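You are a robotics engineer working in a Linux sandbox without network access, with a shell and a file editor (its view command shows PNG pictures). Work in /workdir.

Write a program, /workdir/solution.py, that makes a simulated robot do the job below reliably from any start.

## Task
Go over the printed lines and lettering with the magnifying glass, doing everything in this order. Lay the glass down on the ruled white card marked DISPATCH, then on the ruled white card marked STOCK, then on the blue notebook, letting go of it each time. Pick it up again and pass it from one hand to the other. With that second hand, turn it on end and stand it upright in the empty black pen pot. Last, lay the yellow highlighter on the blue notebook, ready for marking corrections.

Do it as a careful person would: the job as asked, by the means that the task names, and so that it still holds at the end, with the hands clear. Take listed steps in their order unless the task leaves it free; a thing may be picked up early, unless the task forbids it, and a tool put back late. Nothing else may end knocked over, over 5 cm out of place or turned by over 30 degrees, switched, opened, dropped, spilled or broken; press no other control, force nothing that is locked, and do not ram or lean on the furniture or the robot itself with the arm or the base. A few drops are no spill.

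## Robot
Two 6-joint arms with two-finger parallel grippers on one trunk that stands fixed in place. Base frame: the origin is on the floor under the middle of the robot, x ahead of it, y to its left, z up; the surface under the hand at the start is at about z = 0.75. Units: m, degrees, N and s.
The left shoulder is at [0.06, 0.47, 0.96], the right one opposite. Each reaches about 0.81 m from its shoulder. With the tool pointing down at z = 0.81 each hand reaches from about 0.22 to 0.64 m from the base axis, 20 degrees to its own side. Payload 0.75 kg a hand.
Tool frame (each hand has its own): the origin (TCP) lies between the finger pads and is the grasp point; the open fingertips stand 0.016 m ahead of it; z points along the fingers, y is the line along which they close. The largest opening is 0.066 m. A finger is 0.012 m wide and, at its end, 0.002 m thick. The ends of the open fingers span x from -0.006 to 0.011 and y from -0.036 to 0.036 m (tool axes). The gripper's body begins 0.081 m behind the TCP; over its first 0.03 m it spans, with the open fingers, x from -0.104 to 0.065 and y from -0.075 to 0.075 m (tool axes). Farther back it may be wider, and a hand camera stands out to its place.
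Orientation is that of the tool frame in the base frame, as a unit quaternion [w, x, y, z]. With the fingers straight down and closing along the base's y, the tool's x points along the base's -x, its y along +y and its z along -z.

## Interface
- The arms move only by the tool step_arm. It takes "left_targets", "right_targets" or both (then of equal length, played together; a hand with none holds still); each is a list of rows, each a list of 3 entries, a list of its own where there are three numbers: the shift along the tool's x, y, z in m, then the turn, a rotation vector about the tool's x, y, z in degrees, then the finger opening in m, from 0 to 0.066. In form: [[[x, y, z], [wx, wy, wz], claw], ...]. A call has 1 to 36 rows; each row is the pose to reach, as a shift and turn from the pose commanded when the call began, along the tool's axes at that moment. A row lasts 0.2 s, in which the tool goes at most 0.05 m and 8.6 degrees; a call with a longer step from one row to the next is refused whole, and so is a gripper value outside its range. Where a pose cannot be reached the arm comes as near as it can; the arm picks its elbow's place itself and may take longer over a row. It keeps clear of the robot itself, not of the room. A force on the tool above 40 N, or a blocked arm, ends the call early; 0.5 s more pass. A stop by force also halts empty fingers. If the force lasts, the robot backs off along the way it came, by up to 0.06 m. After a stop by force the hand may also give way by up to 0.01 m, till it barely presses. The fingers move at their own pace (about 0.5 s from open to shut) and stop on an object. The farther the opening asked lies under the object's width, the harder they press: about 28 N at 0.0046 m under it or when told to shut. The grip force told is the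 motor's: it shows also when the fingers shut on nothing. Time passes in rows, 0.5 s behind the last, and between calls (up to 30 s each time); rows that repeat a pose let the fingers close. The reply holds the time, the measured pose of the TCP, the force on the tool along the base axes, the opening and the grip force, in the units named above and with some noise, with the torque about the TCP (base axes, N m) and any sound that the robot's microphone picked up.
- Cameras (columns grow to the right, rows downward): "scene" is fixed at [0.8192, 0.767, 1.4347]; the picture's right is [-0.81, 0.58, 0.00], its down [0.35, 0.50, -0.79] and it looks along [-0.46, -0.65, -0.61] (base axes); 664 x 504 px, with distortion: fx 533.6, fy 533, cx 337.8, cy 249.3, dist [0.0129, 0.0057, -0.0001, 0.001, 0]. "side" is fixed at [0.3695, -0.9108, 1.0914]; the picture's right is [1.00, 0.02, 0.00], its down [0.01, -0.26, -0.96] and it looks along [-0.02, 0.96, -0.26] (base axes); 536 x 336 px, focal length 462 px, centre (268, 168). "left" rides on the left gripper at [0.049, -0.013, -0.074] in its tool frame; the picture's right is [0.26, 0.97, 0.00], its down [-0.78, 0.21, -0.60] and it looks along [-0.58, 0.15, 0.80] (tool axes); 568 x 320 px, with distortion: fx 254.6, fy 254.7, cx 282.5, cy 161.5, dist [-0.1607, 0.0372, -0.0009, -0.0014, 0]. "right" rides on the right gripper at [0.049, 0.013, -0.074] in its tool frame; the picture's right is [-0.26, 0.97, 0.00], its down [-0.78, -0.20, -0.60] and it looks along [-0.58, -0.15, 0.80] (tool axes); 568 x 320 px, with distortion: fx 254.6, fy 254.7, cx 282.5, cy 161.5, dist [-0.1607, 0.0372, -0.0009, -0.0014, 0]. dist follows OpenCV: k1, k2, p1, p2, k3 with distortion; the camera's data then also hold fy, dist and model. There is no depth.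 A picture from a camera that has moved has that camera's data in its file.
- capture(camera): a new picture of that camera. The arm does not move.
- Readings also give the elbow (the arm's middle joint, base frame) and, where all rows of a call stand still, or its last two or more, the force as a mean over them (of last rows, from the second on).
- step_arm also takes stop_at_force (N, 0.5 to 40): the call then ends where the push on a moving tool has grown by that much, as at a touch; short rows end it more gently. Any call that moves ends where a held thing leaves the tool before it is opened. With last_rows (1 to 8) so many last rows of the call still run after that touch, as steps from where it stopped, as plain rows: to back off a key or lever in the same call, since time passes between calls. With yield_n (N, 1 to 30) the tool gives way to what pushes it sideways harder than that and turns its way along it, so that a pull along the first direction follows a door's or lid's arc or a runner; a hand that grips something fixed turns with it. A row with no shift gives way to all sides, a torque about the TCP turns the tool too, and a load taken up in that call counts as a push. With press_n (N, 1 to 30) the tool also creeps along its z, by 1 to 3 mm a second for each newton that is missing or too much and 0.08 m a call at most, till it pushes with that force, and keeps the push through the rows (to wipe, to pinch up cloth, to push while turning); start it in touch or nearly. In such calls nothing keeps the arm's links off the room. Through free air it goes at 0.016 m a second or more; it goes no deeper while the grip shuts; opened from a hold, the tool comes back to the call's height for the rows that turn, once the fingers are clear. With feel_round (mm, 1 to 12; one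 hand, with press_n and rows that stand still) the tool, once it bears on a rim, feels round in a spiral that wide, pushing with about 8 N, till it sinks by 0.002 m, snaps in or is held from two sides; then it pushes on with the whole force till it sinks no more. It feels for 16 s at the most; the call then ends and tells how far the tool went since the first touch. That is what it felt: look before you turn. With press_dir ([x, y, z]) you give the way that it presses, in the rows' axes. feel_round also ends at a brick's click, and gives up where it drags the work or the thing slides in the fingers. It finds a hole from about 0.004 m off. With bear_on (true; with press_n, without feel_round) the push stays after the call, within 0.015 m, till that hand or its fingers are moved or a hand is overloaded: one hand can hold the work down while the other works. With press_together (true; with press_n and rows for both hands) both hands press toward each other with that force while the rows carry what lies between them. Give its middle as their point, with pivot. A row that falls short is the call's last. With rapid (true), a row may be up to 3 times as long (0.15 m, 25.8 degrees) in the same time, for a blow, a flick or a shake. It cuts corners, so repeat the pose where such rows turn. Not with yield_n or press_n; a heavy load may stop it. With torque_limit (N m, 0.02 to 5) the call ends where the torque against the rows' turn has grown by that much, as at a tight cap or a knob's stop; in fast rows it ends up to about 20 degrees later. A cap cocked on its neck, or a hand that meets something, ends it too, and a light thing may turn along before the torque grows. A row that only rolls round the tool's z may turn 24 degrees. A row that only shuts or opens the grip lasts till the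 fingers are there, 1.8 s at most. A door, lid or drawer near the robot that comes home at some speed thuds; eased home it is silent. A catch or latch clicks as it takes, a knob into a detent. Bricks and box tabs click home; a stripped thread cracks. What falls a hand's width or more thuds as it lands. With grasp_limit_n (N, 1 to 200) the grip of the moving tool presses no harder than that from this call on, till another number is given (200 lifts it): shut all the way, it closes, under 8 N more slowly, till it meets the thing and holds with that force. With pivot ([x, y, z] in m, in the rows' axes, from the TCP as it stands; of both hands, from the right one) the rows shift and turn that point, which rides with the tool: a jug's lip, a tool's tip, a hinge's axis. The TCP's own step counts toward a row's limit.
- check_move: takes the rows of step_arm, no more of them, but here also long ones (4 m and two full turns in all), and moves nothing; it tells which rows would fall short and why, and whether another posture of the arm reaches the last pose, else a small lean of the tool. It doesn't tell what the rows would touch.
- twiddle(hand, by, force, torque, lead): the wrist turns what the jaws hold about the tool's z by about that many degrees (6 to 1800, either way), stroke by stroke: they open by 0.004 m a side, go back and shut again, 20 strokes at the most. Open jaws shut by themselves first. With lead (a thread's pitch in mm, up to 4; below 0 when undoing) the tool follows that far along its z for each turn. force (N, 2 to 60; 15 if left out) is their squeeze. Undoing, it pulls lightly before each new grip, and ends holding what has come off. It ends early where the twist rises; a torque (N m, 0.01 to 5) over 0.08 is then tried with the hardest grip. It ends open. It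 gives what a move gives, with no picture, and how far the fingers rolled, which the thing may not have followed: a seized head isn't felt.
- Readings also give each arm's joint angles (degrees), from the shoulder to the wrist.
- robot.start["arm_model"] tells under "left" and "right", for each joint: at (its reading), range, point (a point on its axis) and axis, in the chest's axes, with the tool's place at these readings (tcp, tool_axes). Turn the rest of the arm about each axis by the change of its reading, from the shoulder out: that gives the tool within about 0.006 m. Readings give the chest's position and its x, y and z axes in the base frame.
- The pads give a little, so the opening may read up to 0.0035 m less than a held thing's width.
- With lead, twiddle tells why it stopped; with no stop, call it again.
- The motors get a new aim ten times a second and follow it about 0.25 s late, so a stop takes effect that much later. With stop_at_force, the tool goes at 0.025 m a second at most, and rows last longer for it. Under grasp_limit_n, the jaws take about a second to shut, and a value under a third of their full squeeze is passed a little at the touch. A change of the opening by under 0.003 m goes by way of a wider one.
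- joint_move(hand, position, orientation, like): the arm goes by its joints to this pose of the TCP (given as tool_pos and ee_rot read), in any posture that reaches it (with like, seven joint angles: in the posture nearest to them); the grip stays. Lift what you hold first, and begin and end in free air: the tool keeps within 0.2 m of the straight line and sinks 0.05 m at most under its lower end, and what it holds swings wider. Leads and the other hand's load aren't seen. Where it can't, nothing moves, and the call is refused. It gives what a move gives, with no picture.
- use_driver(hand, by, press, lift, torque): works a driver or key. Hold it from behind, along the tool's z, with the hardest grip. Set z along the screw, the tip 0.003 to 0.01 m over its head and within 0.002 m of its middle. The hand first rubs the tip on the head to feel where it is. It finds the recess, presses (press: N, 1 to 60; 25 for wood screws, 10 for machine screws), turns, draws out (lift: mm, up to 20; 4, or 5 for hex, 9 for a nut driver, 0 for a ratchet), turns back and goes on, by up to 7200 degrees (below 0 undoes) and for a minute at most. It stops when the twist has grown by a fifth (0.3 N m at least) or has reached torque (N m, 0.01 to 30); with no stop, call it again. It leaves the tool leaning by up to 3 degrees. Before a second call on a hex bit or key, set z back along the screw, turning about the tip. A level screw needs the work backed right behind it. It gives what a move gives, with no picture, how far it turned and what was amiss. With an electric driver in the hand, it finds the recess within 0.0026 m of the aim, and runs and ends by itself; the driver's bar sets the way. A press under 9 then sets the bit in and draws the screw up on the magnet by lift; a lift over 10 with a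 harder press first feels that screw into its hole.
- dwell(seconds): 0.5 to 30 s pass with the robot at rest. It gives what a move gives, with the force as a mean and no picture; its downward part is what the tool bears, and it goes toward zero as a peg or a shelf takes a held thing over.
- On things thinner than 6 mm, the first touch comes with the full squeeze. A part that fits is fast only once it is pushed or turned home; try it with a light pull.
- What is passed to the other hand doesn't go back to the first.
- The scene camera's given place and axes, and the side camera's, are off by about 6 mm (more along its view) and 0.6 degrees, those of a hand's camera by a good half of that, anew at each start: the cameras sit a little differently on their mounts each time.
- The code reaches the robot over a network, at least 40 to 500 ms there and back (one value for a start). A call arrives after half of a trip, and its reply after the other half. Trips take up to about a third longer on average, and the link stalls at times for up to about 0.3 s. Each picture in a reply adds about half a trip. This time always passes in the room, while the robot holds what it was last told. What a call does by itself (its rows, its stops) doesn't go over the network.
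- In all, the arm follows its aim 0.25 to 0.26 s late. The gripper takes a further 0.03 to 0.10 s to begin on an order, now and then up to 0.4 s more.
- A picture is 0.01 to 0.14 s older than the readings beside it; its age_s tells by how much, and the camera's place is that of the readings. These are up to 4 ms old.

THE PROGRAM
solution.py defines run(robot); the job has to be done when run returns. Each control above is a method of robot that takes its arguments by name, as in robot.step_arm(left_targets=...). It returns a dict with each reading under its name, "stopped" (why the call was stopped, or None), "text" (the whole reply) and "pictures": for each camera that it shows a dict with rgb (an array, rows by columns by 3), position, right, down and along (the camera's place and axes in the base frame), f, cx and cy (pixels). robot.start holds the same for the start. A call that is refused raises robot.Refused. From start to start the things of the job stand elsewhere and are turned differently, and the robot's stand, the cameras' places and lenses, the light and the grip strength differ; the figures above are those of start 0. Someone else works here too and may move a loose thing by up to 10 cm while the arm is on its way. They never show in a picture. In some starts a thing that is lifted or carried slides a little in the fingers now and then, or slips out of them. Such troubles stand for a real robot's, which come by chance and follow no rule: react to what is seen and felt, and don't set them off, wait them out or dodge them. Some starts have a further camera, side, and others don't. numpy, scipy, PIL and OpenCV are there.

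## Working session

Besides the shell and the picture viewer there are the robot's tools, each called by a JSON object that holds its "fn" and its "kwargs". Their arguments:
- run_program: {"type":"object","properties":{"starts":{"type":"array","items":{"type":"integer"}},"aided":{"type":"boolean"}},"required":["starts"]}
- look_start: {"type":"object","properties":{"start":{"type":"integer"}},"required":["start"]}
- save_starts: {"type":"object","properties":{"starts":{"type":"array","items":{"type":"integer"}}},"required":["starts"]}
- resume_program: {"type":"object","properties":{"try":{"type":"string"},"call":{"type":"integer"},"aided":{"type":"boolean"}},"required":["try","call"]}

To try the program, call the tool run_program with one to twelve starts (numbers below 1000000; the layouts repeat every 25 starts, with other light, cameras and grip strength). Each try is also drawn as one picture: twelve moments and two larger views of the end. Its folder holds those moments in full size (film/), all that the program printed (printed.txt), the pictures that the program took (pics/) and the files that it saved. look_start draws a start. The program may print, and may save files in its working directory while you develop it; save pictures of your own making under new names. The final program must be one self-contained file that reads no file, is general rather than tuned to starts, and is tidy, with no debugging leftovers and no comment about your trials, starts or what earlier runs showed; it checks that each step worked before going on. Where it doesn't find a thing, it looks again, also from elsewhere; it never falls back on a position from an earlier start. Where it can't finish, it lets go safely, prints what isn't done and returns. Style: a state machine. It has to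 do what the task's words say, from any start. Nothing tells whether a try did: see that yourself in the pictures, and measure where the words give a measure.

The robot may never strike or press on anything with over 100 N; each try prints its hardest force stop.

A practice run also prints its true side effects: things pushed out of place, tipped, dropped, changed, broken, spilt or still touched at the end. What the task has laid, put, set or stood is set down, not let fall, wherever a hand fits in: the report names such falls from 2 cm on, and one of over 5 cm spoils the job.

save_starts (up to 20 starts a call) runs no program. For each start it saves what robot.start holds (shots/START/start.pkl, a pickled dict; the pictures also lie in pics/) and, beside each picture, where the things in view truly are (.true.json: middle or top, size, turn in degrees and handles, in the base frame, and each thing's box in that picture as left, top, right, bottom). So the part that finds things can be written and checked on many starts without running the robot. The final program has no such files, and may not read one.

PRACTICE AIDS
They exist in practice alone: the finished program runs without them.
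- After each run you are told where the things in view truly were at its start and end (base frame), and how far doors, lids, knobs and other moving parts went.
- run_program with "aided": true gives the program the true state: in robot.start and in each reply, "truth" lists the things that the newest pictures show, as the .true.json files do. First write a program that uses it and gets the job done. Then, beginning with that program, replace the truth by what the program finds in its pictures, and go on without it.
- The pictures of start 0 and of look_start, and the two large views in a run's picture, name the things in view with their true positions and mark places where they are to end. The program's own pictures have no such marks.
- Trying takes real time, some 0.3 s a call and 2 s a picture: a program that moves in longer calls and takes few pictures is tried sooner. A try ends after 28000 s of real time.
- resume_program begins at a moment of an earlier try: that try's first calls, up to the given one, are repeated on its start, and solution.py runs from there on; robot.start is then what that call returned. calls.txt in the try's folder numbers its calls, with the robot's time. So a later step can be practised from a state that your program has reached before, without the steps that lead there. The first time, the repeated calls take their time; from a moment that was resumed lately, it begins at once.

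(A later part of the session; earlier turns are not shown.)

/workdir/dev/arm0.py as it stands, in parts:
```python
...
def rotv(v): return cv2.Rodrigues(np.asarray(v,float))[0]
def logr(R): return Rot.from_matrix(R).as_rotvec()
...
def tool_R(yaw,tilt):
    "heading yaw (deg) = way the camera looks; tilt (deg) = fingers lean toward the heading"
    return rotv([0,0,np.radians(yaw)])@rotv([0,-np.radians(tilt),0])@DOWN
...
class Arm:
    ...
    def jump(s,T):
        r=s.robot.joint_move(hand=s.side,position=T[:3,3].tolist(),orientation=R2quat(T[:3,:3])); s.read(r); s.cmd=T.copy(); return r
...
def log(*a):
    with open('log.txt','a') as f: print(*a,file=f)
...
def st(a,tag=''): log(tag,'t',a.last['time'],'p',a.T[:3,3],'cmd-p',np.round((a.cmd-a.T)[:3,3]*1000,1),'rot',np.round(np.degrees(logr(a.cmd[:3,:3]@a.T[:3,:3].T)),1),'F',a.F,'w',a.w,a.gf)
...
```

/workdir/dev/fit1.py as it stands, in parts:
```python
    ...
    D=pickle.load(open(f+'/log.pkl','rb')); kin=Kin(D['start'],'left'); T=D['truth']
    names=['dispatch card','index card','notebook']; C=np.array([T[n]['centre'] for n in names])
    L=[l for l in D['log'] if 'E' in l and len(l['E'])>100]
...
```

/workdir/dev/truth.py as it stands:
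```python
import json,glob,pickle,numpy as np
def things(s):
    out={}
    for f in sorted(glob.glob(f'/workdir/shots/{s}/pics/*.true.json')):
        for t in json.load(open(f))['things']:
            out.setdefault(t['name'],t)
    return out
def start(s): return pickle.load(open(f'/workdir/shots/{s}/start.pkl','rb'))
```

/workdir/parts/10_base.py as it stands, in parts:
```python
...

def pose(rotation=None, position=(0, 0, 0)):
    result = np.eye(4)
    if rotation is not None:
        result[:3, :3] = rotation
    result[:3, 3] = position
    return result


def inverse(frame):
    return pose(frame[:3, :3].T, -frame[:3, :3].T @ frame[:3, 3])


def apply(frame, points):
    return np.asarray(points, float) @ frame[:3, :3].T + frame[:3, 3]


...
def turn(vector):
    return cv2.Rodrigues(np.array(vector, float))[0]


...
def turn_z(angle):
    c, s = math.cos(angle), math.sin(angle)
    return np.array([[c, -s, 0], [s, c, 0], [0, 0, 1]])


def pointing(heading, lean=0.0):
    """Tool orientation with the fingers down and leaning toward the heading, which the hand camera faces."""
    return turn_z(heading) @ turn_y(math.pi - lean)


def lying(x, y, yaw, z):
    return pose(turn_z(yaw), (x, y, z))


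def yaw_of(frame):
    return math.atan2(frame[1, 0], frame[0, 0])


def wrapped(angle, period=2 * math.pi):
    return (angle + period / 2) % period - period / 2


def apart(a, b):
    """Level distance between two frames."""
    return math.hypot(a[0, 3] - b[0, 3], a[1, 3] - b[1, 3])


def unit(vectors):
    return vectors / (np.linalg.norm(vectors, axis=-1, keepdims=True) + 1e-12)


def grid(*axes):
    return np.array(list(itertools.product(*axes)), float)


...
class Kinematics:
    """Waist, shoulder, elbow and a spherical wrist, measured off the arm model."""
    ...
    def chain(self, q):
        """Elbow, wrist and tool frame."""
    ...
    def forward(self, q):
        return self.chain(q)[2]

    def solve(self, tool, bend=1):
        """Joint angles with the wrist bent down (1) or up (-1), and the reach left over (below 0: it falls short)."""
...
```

View /workdir/view/a.png

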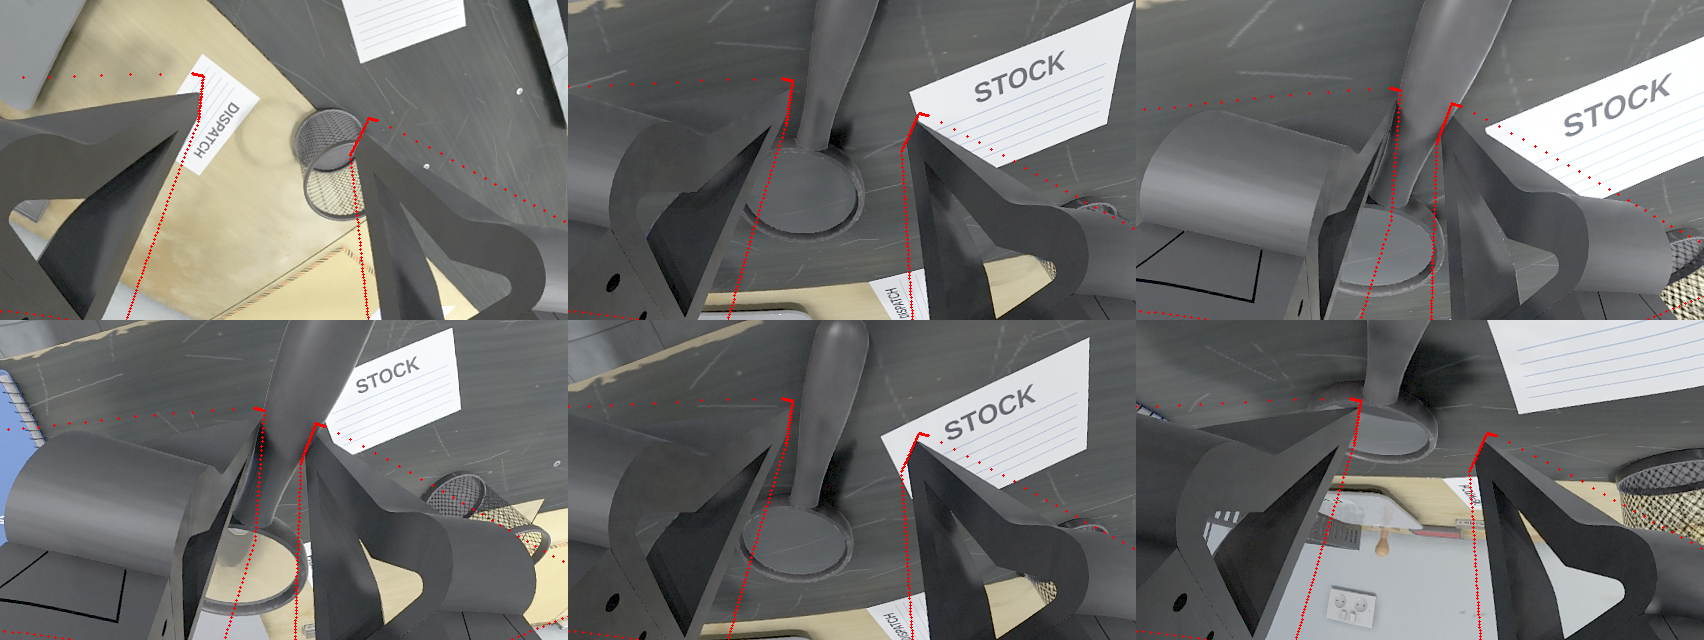

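```bash
cd /workdir/parts; cat > 20_view.py <<'E'


# ---------------------------------------------------------------------------------------------------- pictures

def finger_corners(opening):
    """Corners of a wedge round each finger, in the tool frame."""
    levels = ((0.017, (-0.007, 0.012), (0.0, 0.004)), (-0.03, (-0.017, 0.018), (0.001, 0.03)),
              (-0.055, (-0.022, 0.023), (0.002, 0.05)))
    return [np.array([(x, side * (opening / 2 + y), z) for z, xs, ys in levels for x in xs for y in ys])
            for side in (1, -1)]


def link_corners(a, b, radius):
    cube = grid((-radius, radius), (-radius, radius), (-radius, radius))
    return np.vstack([a + cube, b + cube])


def arm_hulls(arm):
    """Convex lumps that together cover an arm."""
    elbow, wrist, tool = arm.kin.chain(arm.joints)
    parts = finger_corners(arm.opening) + [grid((-0.04, 0.04), (-0.08, 0.08), (-0.125, -0.06)),
                                           grid((-0.115, -0.03), (-0.03, 0.03), (-0.14, -0.06))]
    return [apply(tool, part) for part in parts] + [
        link_corners(apply(tool, (0, 0, -0.13)), wrist, 0.033), link_corners(wrist, elbow, 0.033),
        link_corners(elbow, arm.kin.shoulder, 0.033)]


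SHELF_HULL = grid((-0.15, SHELF_FRONT), (-0.6, 0.6), (0.82, 0.87))


class Sheet:
    """A level raster over part of the desk: rows run along x, columns along y."""

    def __init__(self, bounds, step):
        self.step = step
        self.origin = np.array([bounds[0], bounds[2]])
        self.xy = np.stack(np.meshgrid(np.arange(bounds[0], bounds[1], step), np.arange(bounds[2], bounds[3], step),
                                       indexing="ij"), -1)

    @classmethod
    def about(cls, frame, radius, step):
        x, y = frame[:2, 3]
        return cls((x - radius, x + radius, y - radius, y + radius), step)

    def at(self, z):
        return np.dstack([self.xy, np.full(self.xy.shape[:2], z)])

    def read(self, raster, points):
        cells = np.rint((points[..., :2] - self.origin) / self.step).astype(int)
        return raster[np.clip(cells[..., 0], 0, raster.shape[0] - 1), np.clip(cells[..., 1], 0, raster.shape[1] - 1)]

    def stencil(self, radius, yaw=0.0):
        """Coordinates along and across the yaw, for the cells of a square kernel."""
        n = int(radius / self.step) + 1
        x, y = np.mgrid[-n:n + 1, -n:n + 1] * self.step
        return x * math.cos(yaw) + y * math.sin(yaw), y * math.cos(yaw) - x * math.sin(yaw)


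def correlate(raster, kernel):
    return cv2.filter2D(raster.astype(np.float32), -1, kernel.astype(np.float32), borderType=cv2.BORDER_CONSTANT)


def peaks(sheet, score, count, spacing):
    """The cells of the best scores, at least that far from each other."""
    score = score.copy()
    for _ in range(count):
        cell = np.unravel_index(np.argmax(score), score.shape)
        yield cell
        score[np.linalg.norm(sheet.xy - sheet.xy[cell], axis=-1) < spacing] = -np.inf


class View:
    """One picture, with the camera's place and a mask of what the robot itself hides."""

    def __init__(self, camera, picture, arms):
        self.camera = camera
        self.rgb = np.asarray(picture["rgb"], np.float32)
        u, _, vt = np.linalg.svd(np.array([picture["right"], picture["down"], picture["along"]], float).T)
        self.frame = self.given = pose(u @ vt, picture["position"])
        self.lens = np.array([[picture["f"], 0, picture["cx"]],
                              [0, picture.get("fy", picture["f"]), picture["cy"]], [0, 0, 1.0]])
        self.dist = np.array(picture.get("dist", np.zeros(5)), float)
        self.arm = arms.get(camera)
        self.reading = self.arm.reading.copy() if self.arm else None
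        self.fingers = []
        if self.arm:
            to_camera = inverse(self.given) @ self.arm.kin.forward(self.reading)
            self.fingers = [apply(to_camera, part) for part in finger_corners(self.arm.opening)]
        self.hulls = [SHELF_HULL] + [hull for arm in arms.values() if arm is not self.arm for hull in arm_hulls(arm)]
        self.clear = self.grain = None

    def settle(self, frame, mount):
        """Take the calibrated place of the camera, and redraw the mask."""
        self.frame = frame
        hidden = np.zeros(self.rgb.shape[:2], np.uint8)
        for hull in ([apply(inverse(mount), part) for part in self.fingers]
                     + [apply(inverse(frame), hull) for hull in self.hulls]):
            if hull[:, 2].max() < 0.02:
                continue
            flat = (hull[:, :2] / np.maximum(hull[:, 2:], 0.005)).astype(np.float32)
            rim = cv2.convexHull(flat)[:, 0]
            rim = np.concatenate([np.linspace(a, b, 40) for a, b in zip(rim, np.roll(rim, -1, 0))])
            rim /= np.maximum(1.0, np.linalg.norm(rim, axis=1, keepdims=True) / 2.0)
            cv2.fillPoly(hidden, [self.distort(rim).round().astype(np.int32)], 1)
        hidden[:2] = hidden[-2:] = hidden[:, :2] = hidden[:, -2:] = 1
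        self.clear = 1.0 - cv2.dilate(hidden, np.ones((5, 5), np.uint8)).astype(np.float32)

    @property
    def eye(self):
        return self.frame[:3, 3]

    def distort(self, flat):
        x, y = flat[..., 0], flat[..., 1]
        k1, k2, p1, p2, k3 = self.dist
        r2 = x * x + y * y
        gain = 1 + r2 * (k1 + r2 * (k2 + r2 * k3))
        return np.stack([self.lens[0, 0] * (x * gain + 2 * p1 * x * y + p2 * (r2 + 2 * x * x)) + self.lens[0, 2],
                         self.lens[1, 1] * (y * gain + p1 * (r2 + 2 * y * y) + 2 * p2 * x * y) + self.lens[1, 2]], -1)

    def pixels(self, points):
        local = (points - self.eye) @ self.frame[:3, :3]
        return self.distort(np.clip(local[..., :2] / np.maximum(local[..., 2:], 1e-3), -3, 3))

    def rays(self, pixels):
        """Directions in the camera's frame."""
        flat = cv2.undistortPointsIter(np.array(pixels, float).reshape(-1, 1, 2), self.lens, self.dist, None, None,
                                       (cv2.TERM_CRITERIA_COUNT, 30, 0))[:, 0]
        return np.c_[flat, np.ones(len(flat))]

    def sample(self, image, pixels):
        pixels = pixels.astype(np.float32)
        return cv2.remap(image, pixels[..., 0], pixels[..., 1], cv2.INTER_LINEAR, borderMode=cv2.BORDER_CONSTANT)

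    def look(self, image, points):
        """The image's values at a 2-D array of points, and which of them are in plain view."""
        pixels = self.pixels(points)
        return self.sample(image, pixels), self.sample(self.clear, pixels) > 0.99

    def sees(self, points):
        return float(self.look(self.clear, np.reshape(points, (1, -1, 3)))[1].mean())

    def whiteness(self):
        """Near 1 on white card and near 0 on wood, the dark board and coloured things."""
        low = self.rgb.min(2)
        smooth = cv2.GaussianBlur(low, (0, 0), 2)
        nearby = cv2.blur(cv2.dilate(smooth, np.ones((51, 51), np.uint8)), (31, 31))
        return low / np.maximum(nearby, max(0.6 * smooth.max(), 70.0))

    def blueness(self):
        r, _, b = np.moveaxis(self.rgb, 2, 0)
        return (b - 1.15 * r) / 50

    def yellowness(self):
        r, g, b = np.moveaxis(self.rgb, 2, 0)
        return (np.minimum(r, 1.15 * g) - b) / (r + 30)


# ---------------------------------------------------------------------------------------------------- flat things

def rectangle_points(frame, size, count=7):
    return apply(frame, grid(np.linspace(-0.5, 0.5, count) * size[0], np.linspace(-0.5, 0.5, count) * size[1], (0,)))


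def match_rectangles(sheet, colour, seen, size, count, border=0.016):
    """Rectangles of that size which have the colour while their surroundings have not: (score, x, y, yaw)."""
    yaws = np.radians(np.arange(0, 180, 7.5))
    scores = []
    for yaw in yaws:
        u, v = sheet.stencil(math.hypot(*size) / 2 + 1.5 * border, yaw)
        outside = np.maximum(np.abs(u) - size[0] / 2, np.abs(v) - size[1] / 2)
        inner, outer = outside < -0.001, (outside > 0.003) & (outside < 0.003 + border)
        scores.append(correlate((colour - 0.3) * seen, inner / inner.sum()) / 0.7
                      - correlate(colour * seen, outer / outer.sum()))
    best, which = np.max(scores, 0), np.argmax(scores, 0)
    return [(float(best[cell]), *sheet.xy[cell], yaws[which[cell]])
            for cell in peaks(sheet, best, count, 0.9 * size[1] + 0.01)]


Edge = namedtuple("Edge", "rays normal half pixel")


def trace_edges(view, image, frame, size, reach, step):
    """The straight stretches of a bright rectangle's outline near the given frame, two points for each side."""
    image = cv2.GaussianBlur(image, (0, 0), 0.6)
    offsets = np.arange(-reach, reach, 0.0003)
    edges = []
    for normal in np.array([(1.0, 0, 0), (0, 1.0, 0), (-1.0, 0, 0), (0, -1.0, 0)]):
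        tangent = np.cross((0, 0, 1), normal)
        half, length = abs(normal[:2] @ size) / 2, abs(tangent[:2] @ size)
        along = np.linspace(-0.43, 0.43, 28) * length
        values, seen = view.look(image, apply(frame, along[:, None, None] * tangent + (half + offsets)[:, None] * normal))
        ends = view.pixels(apply(frame, half * normal + np.array([0 * normal, 0.001 * normal, 0.001 * tangent])))
        (ax, ay), (bx, by) = ends[1] - ends[0], unit(ends[2] - ends[0])
        pixel = 0.001 / max(abs(ax * by - ay * bx), 0.05)
        gap = int(np.clip(1.5 * pixel / 0.0003, 2, len(offsets) // 4))
        drop = (values[:, :-2 * gap] - values[:, 2 * gap:]) * (seen[:, :-2 * gap] & seen[:, 2 * gap:])
        weight = np.maximum(drop - 0.6 * drop.max(1, keepdims=True), 0) + 1e-9
        weight *= np.abs(np.arange(drop.shape[1]) - drop.argmax(1)[:, None]) <= 2 * gap
        across = weight @ offsets[gap:-gap] / weight.sum(1)
        good = (drop.max(1) > step) & (np.abs(across) < reach - 1.5 * gap * 0.0003)
        along, across = along[good], across[good]
        lines = [np.abs(across - across[i] - slope * (along - along[i])) < max(0.5 * pixel, 0.0003)
                 for i, j in itertools.combinations(range(len(along)), 2) if j - i >= 5
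                 for slope in [(across[j] - across[i]) / (along[j] - along[i])] if abs(slope) < 0.16]
        on_line = max(lines, key=np.sum, default=np.zeros(0, bool))
        if on_line.sum() < 10:
            continue
        along, line = along[on_line], np.polyfit(along[on_line], across[on_line], 1)
        at = along.mean() + along.std() * np.array([-1.0, 1.0])
        points = apply(frame, at[:, None] * tangent + (half + np.polyval(line, at))[:, None] * normal)
        edges.append(Edge(view.rays(view.pixels(points)), normal[:2], half, pixel))
    return edges


def edge_errors(edges, camera, place, z):
    """How many pixels the traced edges lie outside those of a rectangle at place (x, y, yaw)."""
    errors = []
    for edge in edges:
        rays = edge.rays @ camera[:3, :3].T
        points = camera[:2, 3] + rays[:, :2] * (z - camera[2, 3]) / rays[:, 2:]
        errors.append(((points - place[:2]) @ turn_z(place[2])[:2, :2] @ edge.normal - edge.half) / edge.pixel)
    return np.concatenate(errors)


def read_card(view, frame):
    """'dispatch' or 'stock' by the length of the printed word, or None if it can't be made out."""
    u, v = np.meshgrid(np.arange(-0.058, 0.0585, 0.001), np.arange(-0.034, 0.0345, 0.001), indexing="ij")
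    grey, seen = view.look(view.rgb.mean(2), apply(frame, np.dstack([u, v, 0 * u])))
    paper = cv2.blur(cv2.morphologyEx(grey, cv2.MORPH_CLOSE, np.ones((21, 21), np.uint8)), (9, 9))
    ink = 1 - grey / np.maximum(paper, 1)
    bands = [(side * v > 0.013) & (side * v < 0.029) for side in (1, -1)]
    word, blank = sorted(bands, key=lambda band: -ink[band].mean())
    if not seen[word].all() or (seen & (grey < 0.5 * np.median(grey[seen])) & (np.abs(v) < 0.008)).mean() > 0.004:
        return None
    ground = ink[blank & seen].mean() if (blank & seen).any() else 0.03
    middle = ink[word & (np.abs(u) < 0.028)].mean() - ground
    ends = [(ink[word & (np.abs(side * u - 0.0405) < 0.0035)].mean() - ground) / max(middle, 0.01) for side in (1, -1)]
    if middle < 0.05:
        return None
    return "dispatch" if min(ends) > 0.5 else "stock" if max(ends) < 0.25 else None
E
cat > 30_calib.py <<'E'


# ---------------------------------------------------------------------------------------------------- calibration

class Calibration:
    """A Kalman filter over the joints' offsets, the cameras' mounts and the places of the cards and the notebook.

    For each camera it holds the mount's turn and shift, how far its blur widens bright things, and for a hand's
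    camera the offsets of the six joints.
    """

    SIZES = {"dispatch": CARD_SIZE, "stock": CARD_SIZE, "notebook": BOOK_SIZE}
    TOPS = {"dispatch": 0.0003, "stock": 0.0003, "notebook": BOOK_HEIGHT}
    UNKNOWN_PLACE = (0.05, 0.05, 0.3)

    def __init__(self):
        hand = [0.006] * 3 + [0.003] * 3 + [0.3] + [0.012, 0.008, 0.008, 0.045, 0.045, 0.045]
        spreads = {"left": hand, "right": hand, "scene": [0.01] * 3 + [0.008] * 3 + [0.3], "table": [0.002],
                   "jitter": [0.0006] * 3 + [0.0003] * 3, **{name: self.UNKNOWN_PLACE for name in self.SIZES}}
        ends = np.cumsum([len(spread) for spread in spreads.values()])
        self.slots = {name: np.arange(end - len(spread), end) for (name, spread), end in zip(spreads.items(), ends)}
        self.spreads = spreads
        self.mean = np.zeros(ends[-1])
        self.cov = np.diag(np.concatenate(list(spreads.values())) ** 2)
        self.known = set()

    @property
    def table(self):
        return TABLE + self.mean[self.slots["table"][0]]

    def offsets(self, side):
        return self.mean[self.slots[side][7:]]

    def doubt(self, camera):
        """Roughly how far the camera's idea of a place on the desk may still be off."""
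        slots = self.slots[camera]
        angles = np.sqrt(np.diag(self.cov))[slots[10:12] if camera != "scene" else slots[:3]]
        return float(angles.max()) * (0.5 if camera != "scene" else 2.0)

    def frame(self, name):
        return lying(*self.mean[self.slots[name]], self.table + self.TOPS[name]) if name in self.known else None

    def mount(self, camera, state):
        values = state[self.slots[camera]]
        return pose(turn(values[:3]), values[3:6])

    def camera_frame(self, view, state):
        frame = view.given @ self.mount(view.camera, state)
        if view.arm:
            kin, offsets = view.arm.kin, state[self.slots[view.camera][7:]]
            frame = kin.forward(view.reading + offsets) @ inverse(kin.forward(view.reading)) @ frame
        return frame

    def place(self, view):
        view.settle(self.camera_frame(view, self.mean), self.mount(view.camera, self.mean))

    def forgetting(self, name, value):
        """Mean and covariance with all that was known of one entry thrown away."""
        mean, cov, slots = self.mean.copy(), self.cov.copy(), self.slots[name]
        mean[slots] = value
        cov[slots, :] = cov[:, slots] = 0
        cov[slots, slots] = np.square(self.spreads[name])
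        return mean, cov

    def weigh(self, view, name, edges, mean, cov):
        """The filter's update with one rectangle's edges, and how surprising they were."""
        def errors(state):
            camera = self.camera_frame(view, state) @ self.mount("jitter", state)
            z = TABLE + state[self.slots["table"][0]] + self.TOPS[name]
            return edge_errors(edges, camera, state[self.slots[name]], z) - state[self.slots[view.camera][6]]

        active = np.concatenate([self.slots[key] for key in (view.camera, "table", "jitter", name)])
        noise = np.repeat([0.2 ** 2 + ((0.0008 if name == "notebook" else 0.00015) / edge.pixel) ** 2
                           for edge in edges], 2)
        state = mean
        for _ in range(3):
            now = errors(state)
            slopes = np.zeros((len(now), len(mean)))
            for index in active:
                slopes[:, index] = (errors(state + 1e-5 * (np.arange(len(mean)) == index)) - now) / 1e-5
            surprise = slopes @ (state - mean) - now
            trust = np.linalg.inv(slopes @ cov @ slopes.T + np.diag(noise))
            gain = cov @ slopes.T @ trust
            state = mean + gain @ surprise
        cov = cov - gain @ slopes @ cov
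        return state, (cov + cov.T) / 2, float(surprise @ trust @ surprise)

    def absorb(self, view, name, guess, edges):
        """Learn from a sighting; a rectangle that isn't where it was is taken to have been moved."""
        moved = None
        if len(edges) >= 3 or (len(edges) == 2 and abs(edges[0].normal @ edges[1].normal) < 0.5):
            moved = self.weigh(view, name, edges, *self.forgetting(name, guess))
        result = moved
        if name in self.known and edges:
            stayed = self.weigh(view, name, edges, self.mean, self.cov)
            if stayed[2] < (moved[2] if moved else 0) + 25:
                result = stayed
        if result is None or result[2] > 40:
            return False
        self.mean, self.cov = result[:2]
        self.known.add(name)
        return True

    def learn(self, view):
        """Find the cards and the notebook in a picture and learn from them; returns the names of those seen."""
        self.mean, self.cov = self.forgetting("jitter", 0)
        self.place(view)
        sheet = Sheet(DESK, 0.004)
        white, blue = view.whiteness(), view.blueness()
        found = []
        for kind, image, low, high, count in (("stock", white, 0.55, 0.8, 2), ("notebook", blue, 0.15, 0.45, 1)):
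            z = self.table + self.TOPS[kind]
            colour, seen = view.look(np.clip((image - low) / (high - low), 0, 1), sheet.at(z))
            for score, x, y, yaw in match_rectangles(sheet, colour, seen, self.SIZES[kind], count):
                if score > 0.3:
                    found.append((score, kind, image, lying(x, y, yaw, z), view.frame))
        names = set()
        for _, kind, image, frame, camera in sorted(found, key=lambda item: -item[0]):
            view.frame = camera
            frame, edges = self.outline(view, image, frame, kind)
            name = kind if kind == "notebook" else self.which_card(view, frame, edges, names)
            if name is None or name in names:
                continue
            if name in self.known and abs(wrapped(yaw_of(frame) - yaw_of(self.frame(name)))) > math.pi / 2:
                frame = frame @ pose(turn_z(math.pi))
                edges = [edge._replace(normal=-edge.normal) for edge in edges]
            if self.absorb(view, name, (*frame[:2, 3], yaw_of(frame)), edges):
                names.add(name)
        self.place(view)
        return names

    def outline(self, view, image, frame, kind):
        """Shift a roughly matched rectangle onto its edges."""
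        place, z = np.array([*frame[:2, 3], yaw_of(frame)]), frame[2, 3]
        edges = []
        for reach in (0.02, 0.011):
            edges = trace_edges(view, image, lying(*place, z), np.array(self.SIZES[kind]), reach, 0.17)
            if not edges:
                break
            now = edge_errors(edges, view.frame, place, z)
            slopes = np.array([edge_errors(edges, view.frame, place + nudge, z) - now for nudge in 1e-5 * np.eye(3)]).T / 1e-5
            place = place - np.linalg.solve(slopes.T @ slopes + np.diag([1e3, 1e3, 10.0]), slopes.T @ now)
        return lying(*place, z), edges

    def which_card(self, view, frame, edges, taken):
        """By its place if a card was known to lie there, else by its lettering."""
        near = min(((apart(frame, self.frame(name)), name) for name in ("dispatch", "stock")
                    if name in self.known and name not in taken), default=(1.0, None))
        if near[0] < 0.012 + 2 * self.doubt(view.camera):
            return near[1]
        word = read_card(view, frame) if len(edges) >= 3 else None
        return word or (near[1] if near[0] < 0.12 and len(edges) >= 3 and {"dispatch", "stock"} <= self.known else None)
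E
cd ../dev; cat > build.sh <<'E'
#!/bin/sh
cat /workdir/parts/*.py > /workdir/dev/main.py
E
chmod +x build.sh; ./build.sh
cat > off.py <<'E'
from main import *
import pickle,time,sys
from truth import things,start
np.set_printoptions(suppress=True,linewidth=200,precision=2)
class FakeArm:
    def __init__(s,st,side,cal):
        s.kin=Kinematics(st,side); s.side=side; s.cal=cal; s.reading=np.radians(st[side+'_joint angles'])[JOINTS]; s.opening=st[side+'_grip_width']
    @property
    def joints(s): return s.reading+s.cal.offsets(s.side)
TN={'dispatch':'dispatch card','stock':'index card','notebook':'notebook'}
def err(cal,T,n):
    f=cal.frame(n); t=T[TN[n]]
    if f is None: return None
    return np.r_[(f[:2,3]-t['centre'][:2])*1000,np.degrees(wrapped(yaw_of(f)-np.radians(t['yaw']+(90 if n=='notebook' else 0)),np.pi))].round(1)
E
cat > t1.py <<'E'
from off import *
for f in ['004_start0','004_start4','004_start5']:
    D=pickle.load(open('../runs/'+f+'/log.pkl','rb')); st=D['start']; cal=Calibration(); arms={s:FakeArm(st,s,cal) for s in('left','right')}
    for s in arms: print((arms[s].kin.forward(arms[s].reading)[:3,3]-st[s+'_tool_pos'])*1000, np.degrees(arms[s].kin.solve(arms[s].kin.forward(arms[s].reading))[0]-arms[s].reading),end=' ')
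    t=time.time(); print(cal.learn(View('scene',st['pictures']['scene'],arms)),time.time()-t)
    arms['right'].reading=arms['right'].kin.solve(pose(pointing(0),[0.35,-0.4,1.0]))[0]
    for i,l in enumerate(D['log']):
        arms['left'].reading=l['q']; v=View('left',l['pic'],arms); n=cal.learn(v)
        if i in(1,3,6,12,20,29): print(i,sorted(n),'dq',np.degrees(cal.offsets('left')),'m',cal.mean[3:6]*1000,cal.mean[6].round(2),'tab',round(cal.table,4),*[err(cal,D['truth'],k) for k in TN])
        else: print(len(n),end=' ')
    print(time.time()-t)
E
python3 t1.py
```

```text
[0.02 0.26 0.41] [-0. -0.  0. -0.  0. -0.] [-0.66  0.11  0.2 ] [-0.  0.  0. -0. -0.  0.] {'notebook', 'stock', 'dispatch'} 0.5872128009796143
1 1 ['dispatch'] dq [ 0.02  0.19  0.14 -0.6   1.77 -0.2 ] m [0.15 1.   1.63] -0.03 tab 0.7503 [-7.6  4.1  0.3] [-7.2  4.7 -0.2] [-4.6  2.8 -0.8]
2 3 ['dispatch'] dq [ 0.17 -0.01  0.07 -0.77  1.66  0.05] m [-0.58  0.12  3.33] 0.09 tab 0.75 [-6.2  2.2  0.4] [-6.3  2.1 -0. ] [-2.4  0.  -0.6]
2 1 6 ['stock'] dq [ 0.16 -0.06 -0.05 -0.74  1.64  0.08] m [-1.01  0.44  4.  ] 0.12 tab 0.7506 [-5.   1.4  0.4] [-5.1  1.1  0. ] [-0.9 -0.9 -0.5]
1 1 1 2 2 12 ['dispatch', 'stock'] dq [ 0.19 -0.08  0.05 -0.77  1.56  0.08] m [-0.82  0.76  3.78] 0.13 tab 0.7504 [-5.   1.5  0.4] [-5.2  1.2  0. ] [-1.  -0.9 -0.5]
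1 1 1 1 1 2 2 20 ['dispatch', 'notebook'] dq [-0.03 -0.07  0.03 -0.79  1.52  0.1 ] m [-1.21  0.84  4.04] 0.11 tab 0.7503 [-3.4  3.6  0.6] [-3.9  2.4  0.2] [-0.1  1.2 -0. ]
0 1 3 3 3 1 2 1 29 ['dispatch', 'stock'] dq [-0.05 -0.07  0.01 -0.78  1.57  0.09] m [-1.21  0.76  4.05] 0.12 tab 0.7504 [-3.6  3.8  0.6] [-4.1  2.7  0.2] [-1.   0.9  0.2]
16.490826845169067
[-0.45 -0.26 -0.24] [ 0. -0.  0.  0.  0.  0.] [-0.29  0.13 -0.39] [ 0. -0.  0.  0. -0.  0.] {'notebook', 'stock', 'dispatch'} 0.609565258026123
1 1 ['dispatch'] dq [ 0.36  0.13  0.07 -0.86  1.76 -3.65] m [-0.26  2.04  1.98] 0.22 tab 0.7504 [-6.5 -1.1 -0.7] [-5.6  0.  -0.7] [-6.5  2.8 -0.1]
1 3 ['dispatch'] dq [ 0.49  0.06  0.02 -0.94  1.9  -3.4 ] m [-0.06  1.31  2.11] 0.24 tab 0.7502 [-7.5 -0.7 -0.6] [-6.7  0.4 -0.7] [-7.2  3.1 -0. ]
1 2 6 ['stock'] dq [ 0.49 -0.02 -0.19 -0.94  2.18 -3.57] m [ 1.02 -0.2   3.98] 0.24 tab 0.7496 [-8.  -0.8 -0.7] [-7.5  0.2 -0.7] [-7.9  2.6 -0. ]
0 0 1 2 1 12 ['dispatch'] dq [ 0.52 -0.   -0.18 -0.95  2.19 -3.55] m [ 1.11 -0.37  3.54] 0.25 tab 0.7498 [-8.2 -0.8 -0.7] [-7.9  0.2 -0.7] [-8.3  2.4 -0. ]
1 1 1 1 2 3 1 20 ['dispatch'] dq [ 0.48 -0.   -0.19 -0.92  2.27 -3.52] m [ 1.56 -0.54  3.54] 0.23 tab 0.75 [-8.6 -0.2 -0.7] [-8.2  0.5 -0.6] [-9.1  2.9  0.1]
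1 2 1 2 3 2 1 1 29 ['dispatch'] dq [ 0.47 -0.02 -0.12 -0.92  2.21 -3.55] m [ 1.49 -0.49  3.45] 0.25 tab 0.7498 [-8.6 -0.1 -0.7] [-8.2  0.7 -0.6] [-9.1  3.1  0.1]
17.489983558654785
[-0.2   0.43  0.31] [-0. -0.  0.  0.  0.  0.] [-0.43  0.16  0.44] [ 0.  0. -0.  0. -0.  0.] {'notebook', 'stock', 'dispatch'} 0.5373191833496094
2 1 ['dispatch', 'stock'] dq [-1.03  0.12 -0.06  3.77  0.18  0.7 ] m [ 0.59 -1.36 -1.23] -0.07 tab 0.7506 [-2.7 -3.6  0.6] [-1.5 -4.  -0.4] [ 1.6 -5.4 -0.4]
2 3 ['dispatch', 'stock'] dq [-1.13  0.15 -0.26  3.7   0.42  0.48] m [ 1.72 -1.1  -0.17] -0.01 tab 0.75 [-1.  -2.6  0.5] [-0.2 -2.2 -0.5] [ 2.4 -4.5 -0.5]
1 2 6 ['stock'] dq [-0.96  0.   -0.23  3.59  0.38  0.7 ] m [ 1.77 -0.78  0.92] -0.02 tab 0.7499 [-0.9 -3.2  0.4] [-0.  -3.  -0.5] [ 2.5 -4.6 -0.5]
1 1 1 2 1 12 ['stock'] dq [-0.95 -0.1  -0.05  3.57  0.28  0.66] m [ 1.61 -0.74  0.81] 0.04 tab 0.7495 [-1.1 -3.1  0.4] [-0.4 -2.6 -0.5] [ 1.9 -4.3 -0.6]
1 1 1 1 1 2 3 20 ['dispatch', 'stock'] dq [-1.24 -0.08 -0.05  3.54  0.21  0.7 ] m [ 1.22 -1.1   1.08] 0.05 tab 0.749 [ 0.6 -0.6  0.7] [ 0.8 -1.5 -0.2] [ 0.3 -2.3 -0.9]
1 1 2 3 2 1 1 1 29 ['dispatch'] dq [-1.13 -0.09 -0.05  3.55  0.23  0.72] m [ 1.26 -0.91  0.76] 0.07 tab 0.7493 [ 0.2 -1.5  0.6] [ 0.4 -1.9 -0.3] [ 0.5 -2.9 -0.6]
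13.884702682495117
```

```bash
cd /workdir; cat > solution.py <<'E'
import sys,re; sys.path.insert(0,'/workdir/dev')
from arm0 import *
import main as M
def run(robot):
    L=Arm(robot,'left'); R=Arm(robot,'right'); kin=M.Kinematics(robot.start,'left')
    R.jump(pose(tool_R(0,0),[0.35,-0.4,1.0]))
    def rel(T): return [(L.cmd[:3,:3].T@(T[:3,3]-L.cmd[:3,3])).tolist(),np.degrees(logr(L.cmd[:3,:3].T@T[:3,:3])).tolist(),0.045]
    for y in (0.1,0.38):
      for yaw in (-180,-135,-90,-45,0,45,90,135):
        L.jump(pose(tool_R(yaw-10,0),[0.42,y,0.95])); out=[]
        for tilt in (-20,0,20,35):
            xs=np.arange(0.39,0.215,-0.005)[:34]; Rm=tool_R(yaw-10,tilt)
            rows=[rel(pose(Rm,[0.42,y,0.95])),rel(pose(Rm,[0.42,y,0.768]))]+[rel(pose(Rm,[x,y,0.768])) for x in xs]
            t=robot.check_move(left_targets=rows)['text']; m=re.search(r'rows? (\d+)',t)
            k=int(m.group(1)) if m and 'short' in t else None
            out.append((tilt,None if k is None else round(float(xs[k-3]),3) if k>2 else 'early',re.sub(r'.*?: ','',t[t.find('('):])[:34] if k else ''))
        log(y,yaw-10,out)
    log(t)
    L.jump(pose(tool_R(-50,0),[0.32,0.16,0.98]))
    T=pose(tool_R(-50,90)@rotv([0,0,np.pi/2]),[0.38,0.05,0.92]); q0=kin.solve(L.cmd)[0]; q1=kin.solve(T,-1)[0]; q1[3]+=0.3
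    log(np.degrees(q0),np.degrees(q1))
    for a,b in((q0,q1),(q1,q0)):
        rows=[rel(kin.forward(a+(b-a)*s)) for s in np.linspace(0,1,25)[1:]]
        log(robot.check_move(left_targets=rows)['text'])
        r=robot.step_arm(left_targets=rows); L.read(r); L.cmd=kin.forward(b); log(r['text'].split('left joints')[-1],np.degrees(L.q)); st(L)
E
```

```text
(no output)
```

{"fn": "run_program", "kwargs": {"starts": [18]}}

```text
start 18: the program ran to its end; ended at 49 s after 86 calls; force stops 0; side effects: none; picture: runs/006_start18/film.png
truly, at the start (base frame, m): magnifying glass middle [0.431, 0.172, 0.759], turned -131.0 degrees; dispatch card middle [0.653, 0.155, 0.75], turned 22.0 degrees; index card middle [0.458, 0.282, 0.75], turned -172.0 degrees; notebook middle [0.44, -0.12, 0.756], turned -90.0 degrees; pen pot middle [0.738, 0.313, 0.799], turned 50.0 degrees; highlighter middle [0.327, -0.261, 0.758], turned 2.0 degrees; letter scale tare button middle [0.579, -0.07, 0.769], slid to -0.0 (shut 0.0, open 0.002); letter scale middle [0.665, -0.015, 0.759], turned -90.0 degrees
truly, at the end (base frame, m): magnifying glass middle [0.431, 0.172, 0.759], turned -131.0 degrees; dispatch card middle [0.653, 0.155, 0.75], turned 22.0 degrees; index card middle [0.458, 0.282, 0.75], turned -172.0 degrees; notebook middle [0.44, -0.12, 0.756], turned -90.0 degrees; pen pot middle [0.738, 0.313, 0.799], turned 50.0 degrees; highlighter middle [0.327, -0.261, 0.758], turned 2.0 degrees; letter scale tare button middle [0.579, -0.07, 0.769], slid to -0.0 (shut 0.0, open 0.002); letter scale middle [0.665, -0.015, 0.759], turned -90.0 degrees
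truly, parts that move: letter scale tare button slides from 0 (shut) to 2 (open) mm: -0 at the start, -0 to -0 on the way, -0 at the end
```

```bash
cd /workdir; cat $(ls -d runs/* | tail -1)/log.txt | cut -c1-330
```

```text
0.1 -190 [(-20, 0.315, "the arm would meet the robot's bod"), (0, None, ''), (20, None, ''), (35, 'early', 'joint 5 at its end (1 is at the sh')]
0.1 -145 [(-20, 0.3, "the arm would meet the robot's bod"), (0, 0.23, "the arm would meet the robot's bod"), (20, None, ''), (35, None, '')]
0.1 -100 [(-20, 0.255, "the arm would meet the robot's bod"), (0, 0.235, "the arm would meet the robot's bod"), (20, 0.24, "the arm would meet the robot's bod"), (35, 0.24, "the arm would meet the robot's bod")]
0.1 -55 [(-20, 0.225, "the arm would meet the robot's bod"), (0, 0.24, "the arm would meet the robot's bod"), (20, 0.255, "the arm would meet the robot's bod"), (35, 0.305, 'joint 4, 6 at its end (1 is at the')]
0.1 -10 [(-20, None, ''), (0, None, ''), (20, 0.26, "the arm would meet the robot's bod"), (35, 0.275, "the arm would meet the robot's bod")]
0.1 35 [(-20, None, ''), (0, 0.23, "the arm would meet the robot's bod"), (20, 0.25, "the arm would meet the robot's bod"), (35, 0.27, "the arm would meet the robot's bod")]
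0.1 80 [(-20, 0.24, "the arm would meet the robot's bod"), (0, 0.235, "the arm would meet the robot's bod"), (20, 0.255, "the arm would meet the robot's bod"), (35, 0.26, "the arm would meet the robot's bod")]
0.1 125 [(-20, 0.31, 'joint 6 at its end (1 is at the sh'), (0, 0.34, 'joint 6 at its end (1 is at the sh'), (20, 0.36, 'joint 6 at its end (1 is at the sh'), (35, 'early', 'joint 5 at its end (1 is at the sh')]
0.38 -190 [(-20, 0.315, "the arm would meet the robot's bod"), (0, 0.26, "the arm would meet the robot's bod"), (20, 'early', 'joint 6 at its end (1 is at the sh'), (35, 'early', 'joint 6 at its end (1 is at the sh')]
0.38 -145 [(-20, 0.3, "the arm would meet the robot's bod"), (0, 0.23, "the arm would meet the robot's bod"), (20, None, ''), (35, None, '')]
0.38 -100 [(-20, 0.255, "the arm would meet the robot's bod"), (0, 0.235, "the arm would meet the robot's bod"), (20, 0.24, "the arm would meet the robot's bod"), (35, 0.24, "the arm would meet the robot's bod")]
0.38 -55 [(-20, 0.225, "the arm would meet the robot's bod"), (0, 0.24, "the arm would meet the robot's bod"), (20, 0.255, "the arm would meet the robot's bod"), (35, 0.27, 'joint 6 at its end (1 is at the sh')]
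0.38 -10 [(-20, None, ''), (0, None, ''), (20, 0.26, "the arm would meet the robot's bod"), (35, 'early', "the arm can't take that pose from ")]
0.38 35 [(-20, None, ''), (0, 0.23, "the arm would meet the robot's bod"), (20, 0.25, "the arm would meet the robot's bod"), (35, 0.27, "the arm would meet the robot's bod")]
0.38 80 [(-20, 0.24, "the arm would meet the robot's bod"), (0, 0.235, "the arm would meet the robot's bod"), (20, 0.255, "the arm would meet the robot's bod"), (35, 0.26, "the arm would meet the robot's bod")]
0.38 125 [(-20, 0.27, "the arm would meet the robot's bod"), (0, 0.24, "the arm would meet the robot's bod"), (20, 0.225, "the arm would meet the robot's bod"), (35, None, '')]
every row is in reach
[50.0149 10.1803 92.3382 -0.     77.4815  0.0149] [ 54.3379  29.6746 125.0056  21.9856 -64.7578 -92.0495]
every row is in reach
 allow a turn about the tool's z of: [80.0, -260.0]
chest position: [0.0001, -0.0001, 0.96]
chest axes: [[1.0, 0.0, 0.0], [0.0, 1.0, 0.0], [0.0, 0.0, 1.0]] [ 53.8  30.1 125.1  21.4 -64.5 -91.5]
 t 43.3 p [0.4179 0.092  0.91  ] cmd-p [-1.8 -2.2  4.7] rot [-0.2 -0.6  0.1] F [ 3.2 -1.6  4.6] w 0.045 0.1
every row is in reach
 allow a turn about the tool's z of: [170.0, -170.0]
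chest position: [0.0001, -0.0001, 0.96]
chest axes: [[1.0, 0.0, 0.0], [0.0, 1.0, 0.0], [0.0, 0.0, 1.0]] [50.3 12.1 93.1  0.2 77.2 -0.3]
 t 48.8 p [0.3164 0.16   0.9625] cmd-p [ 3.6  0.  17.5] rot [-1.7 -1.7  0.5] F [-1.7 -1.6 -8.3] w 0.045 0.0
```

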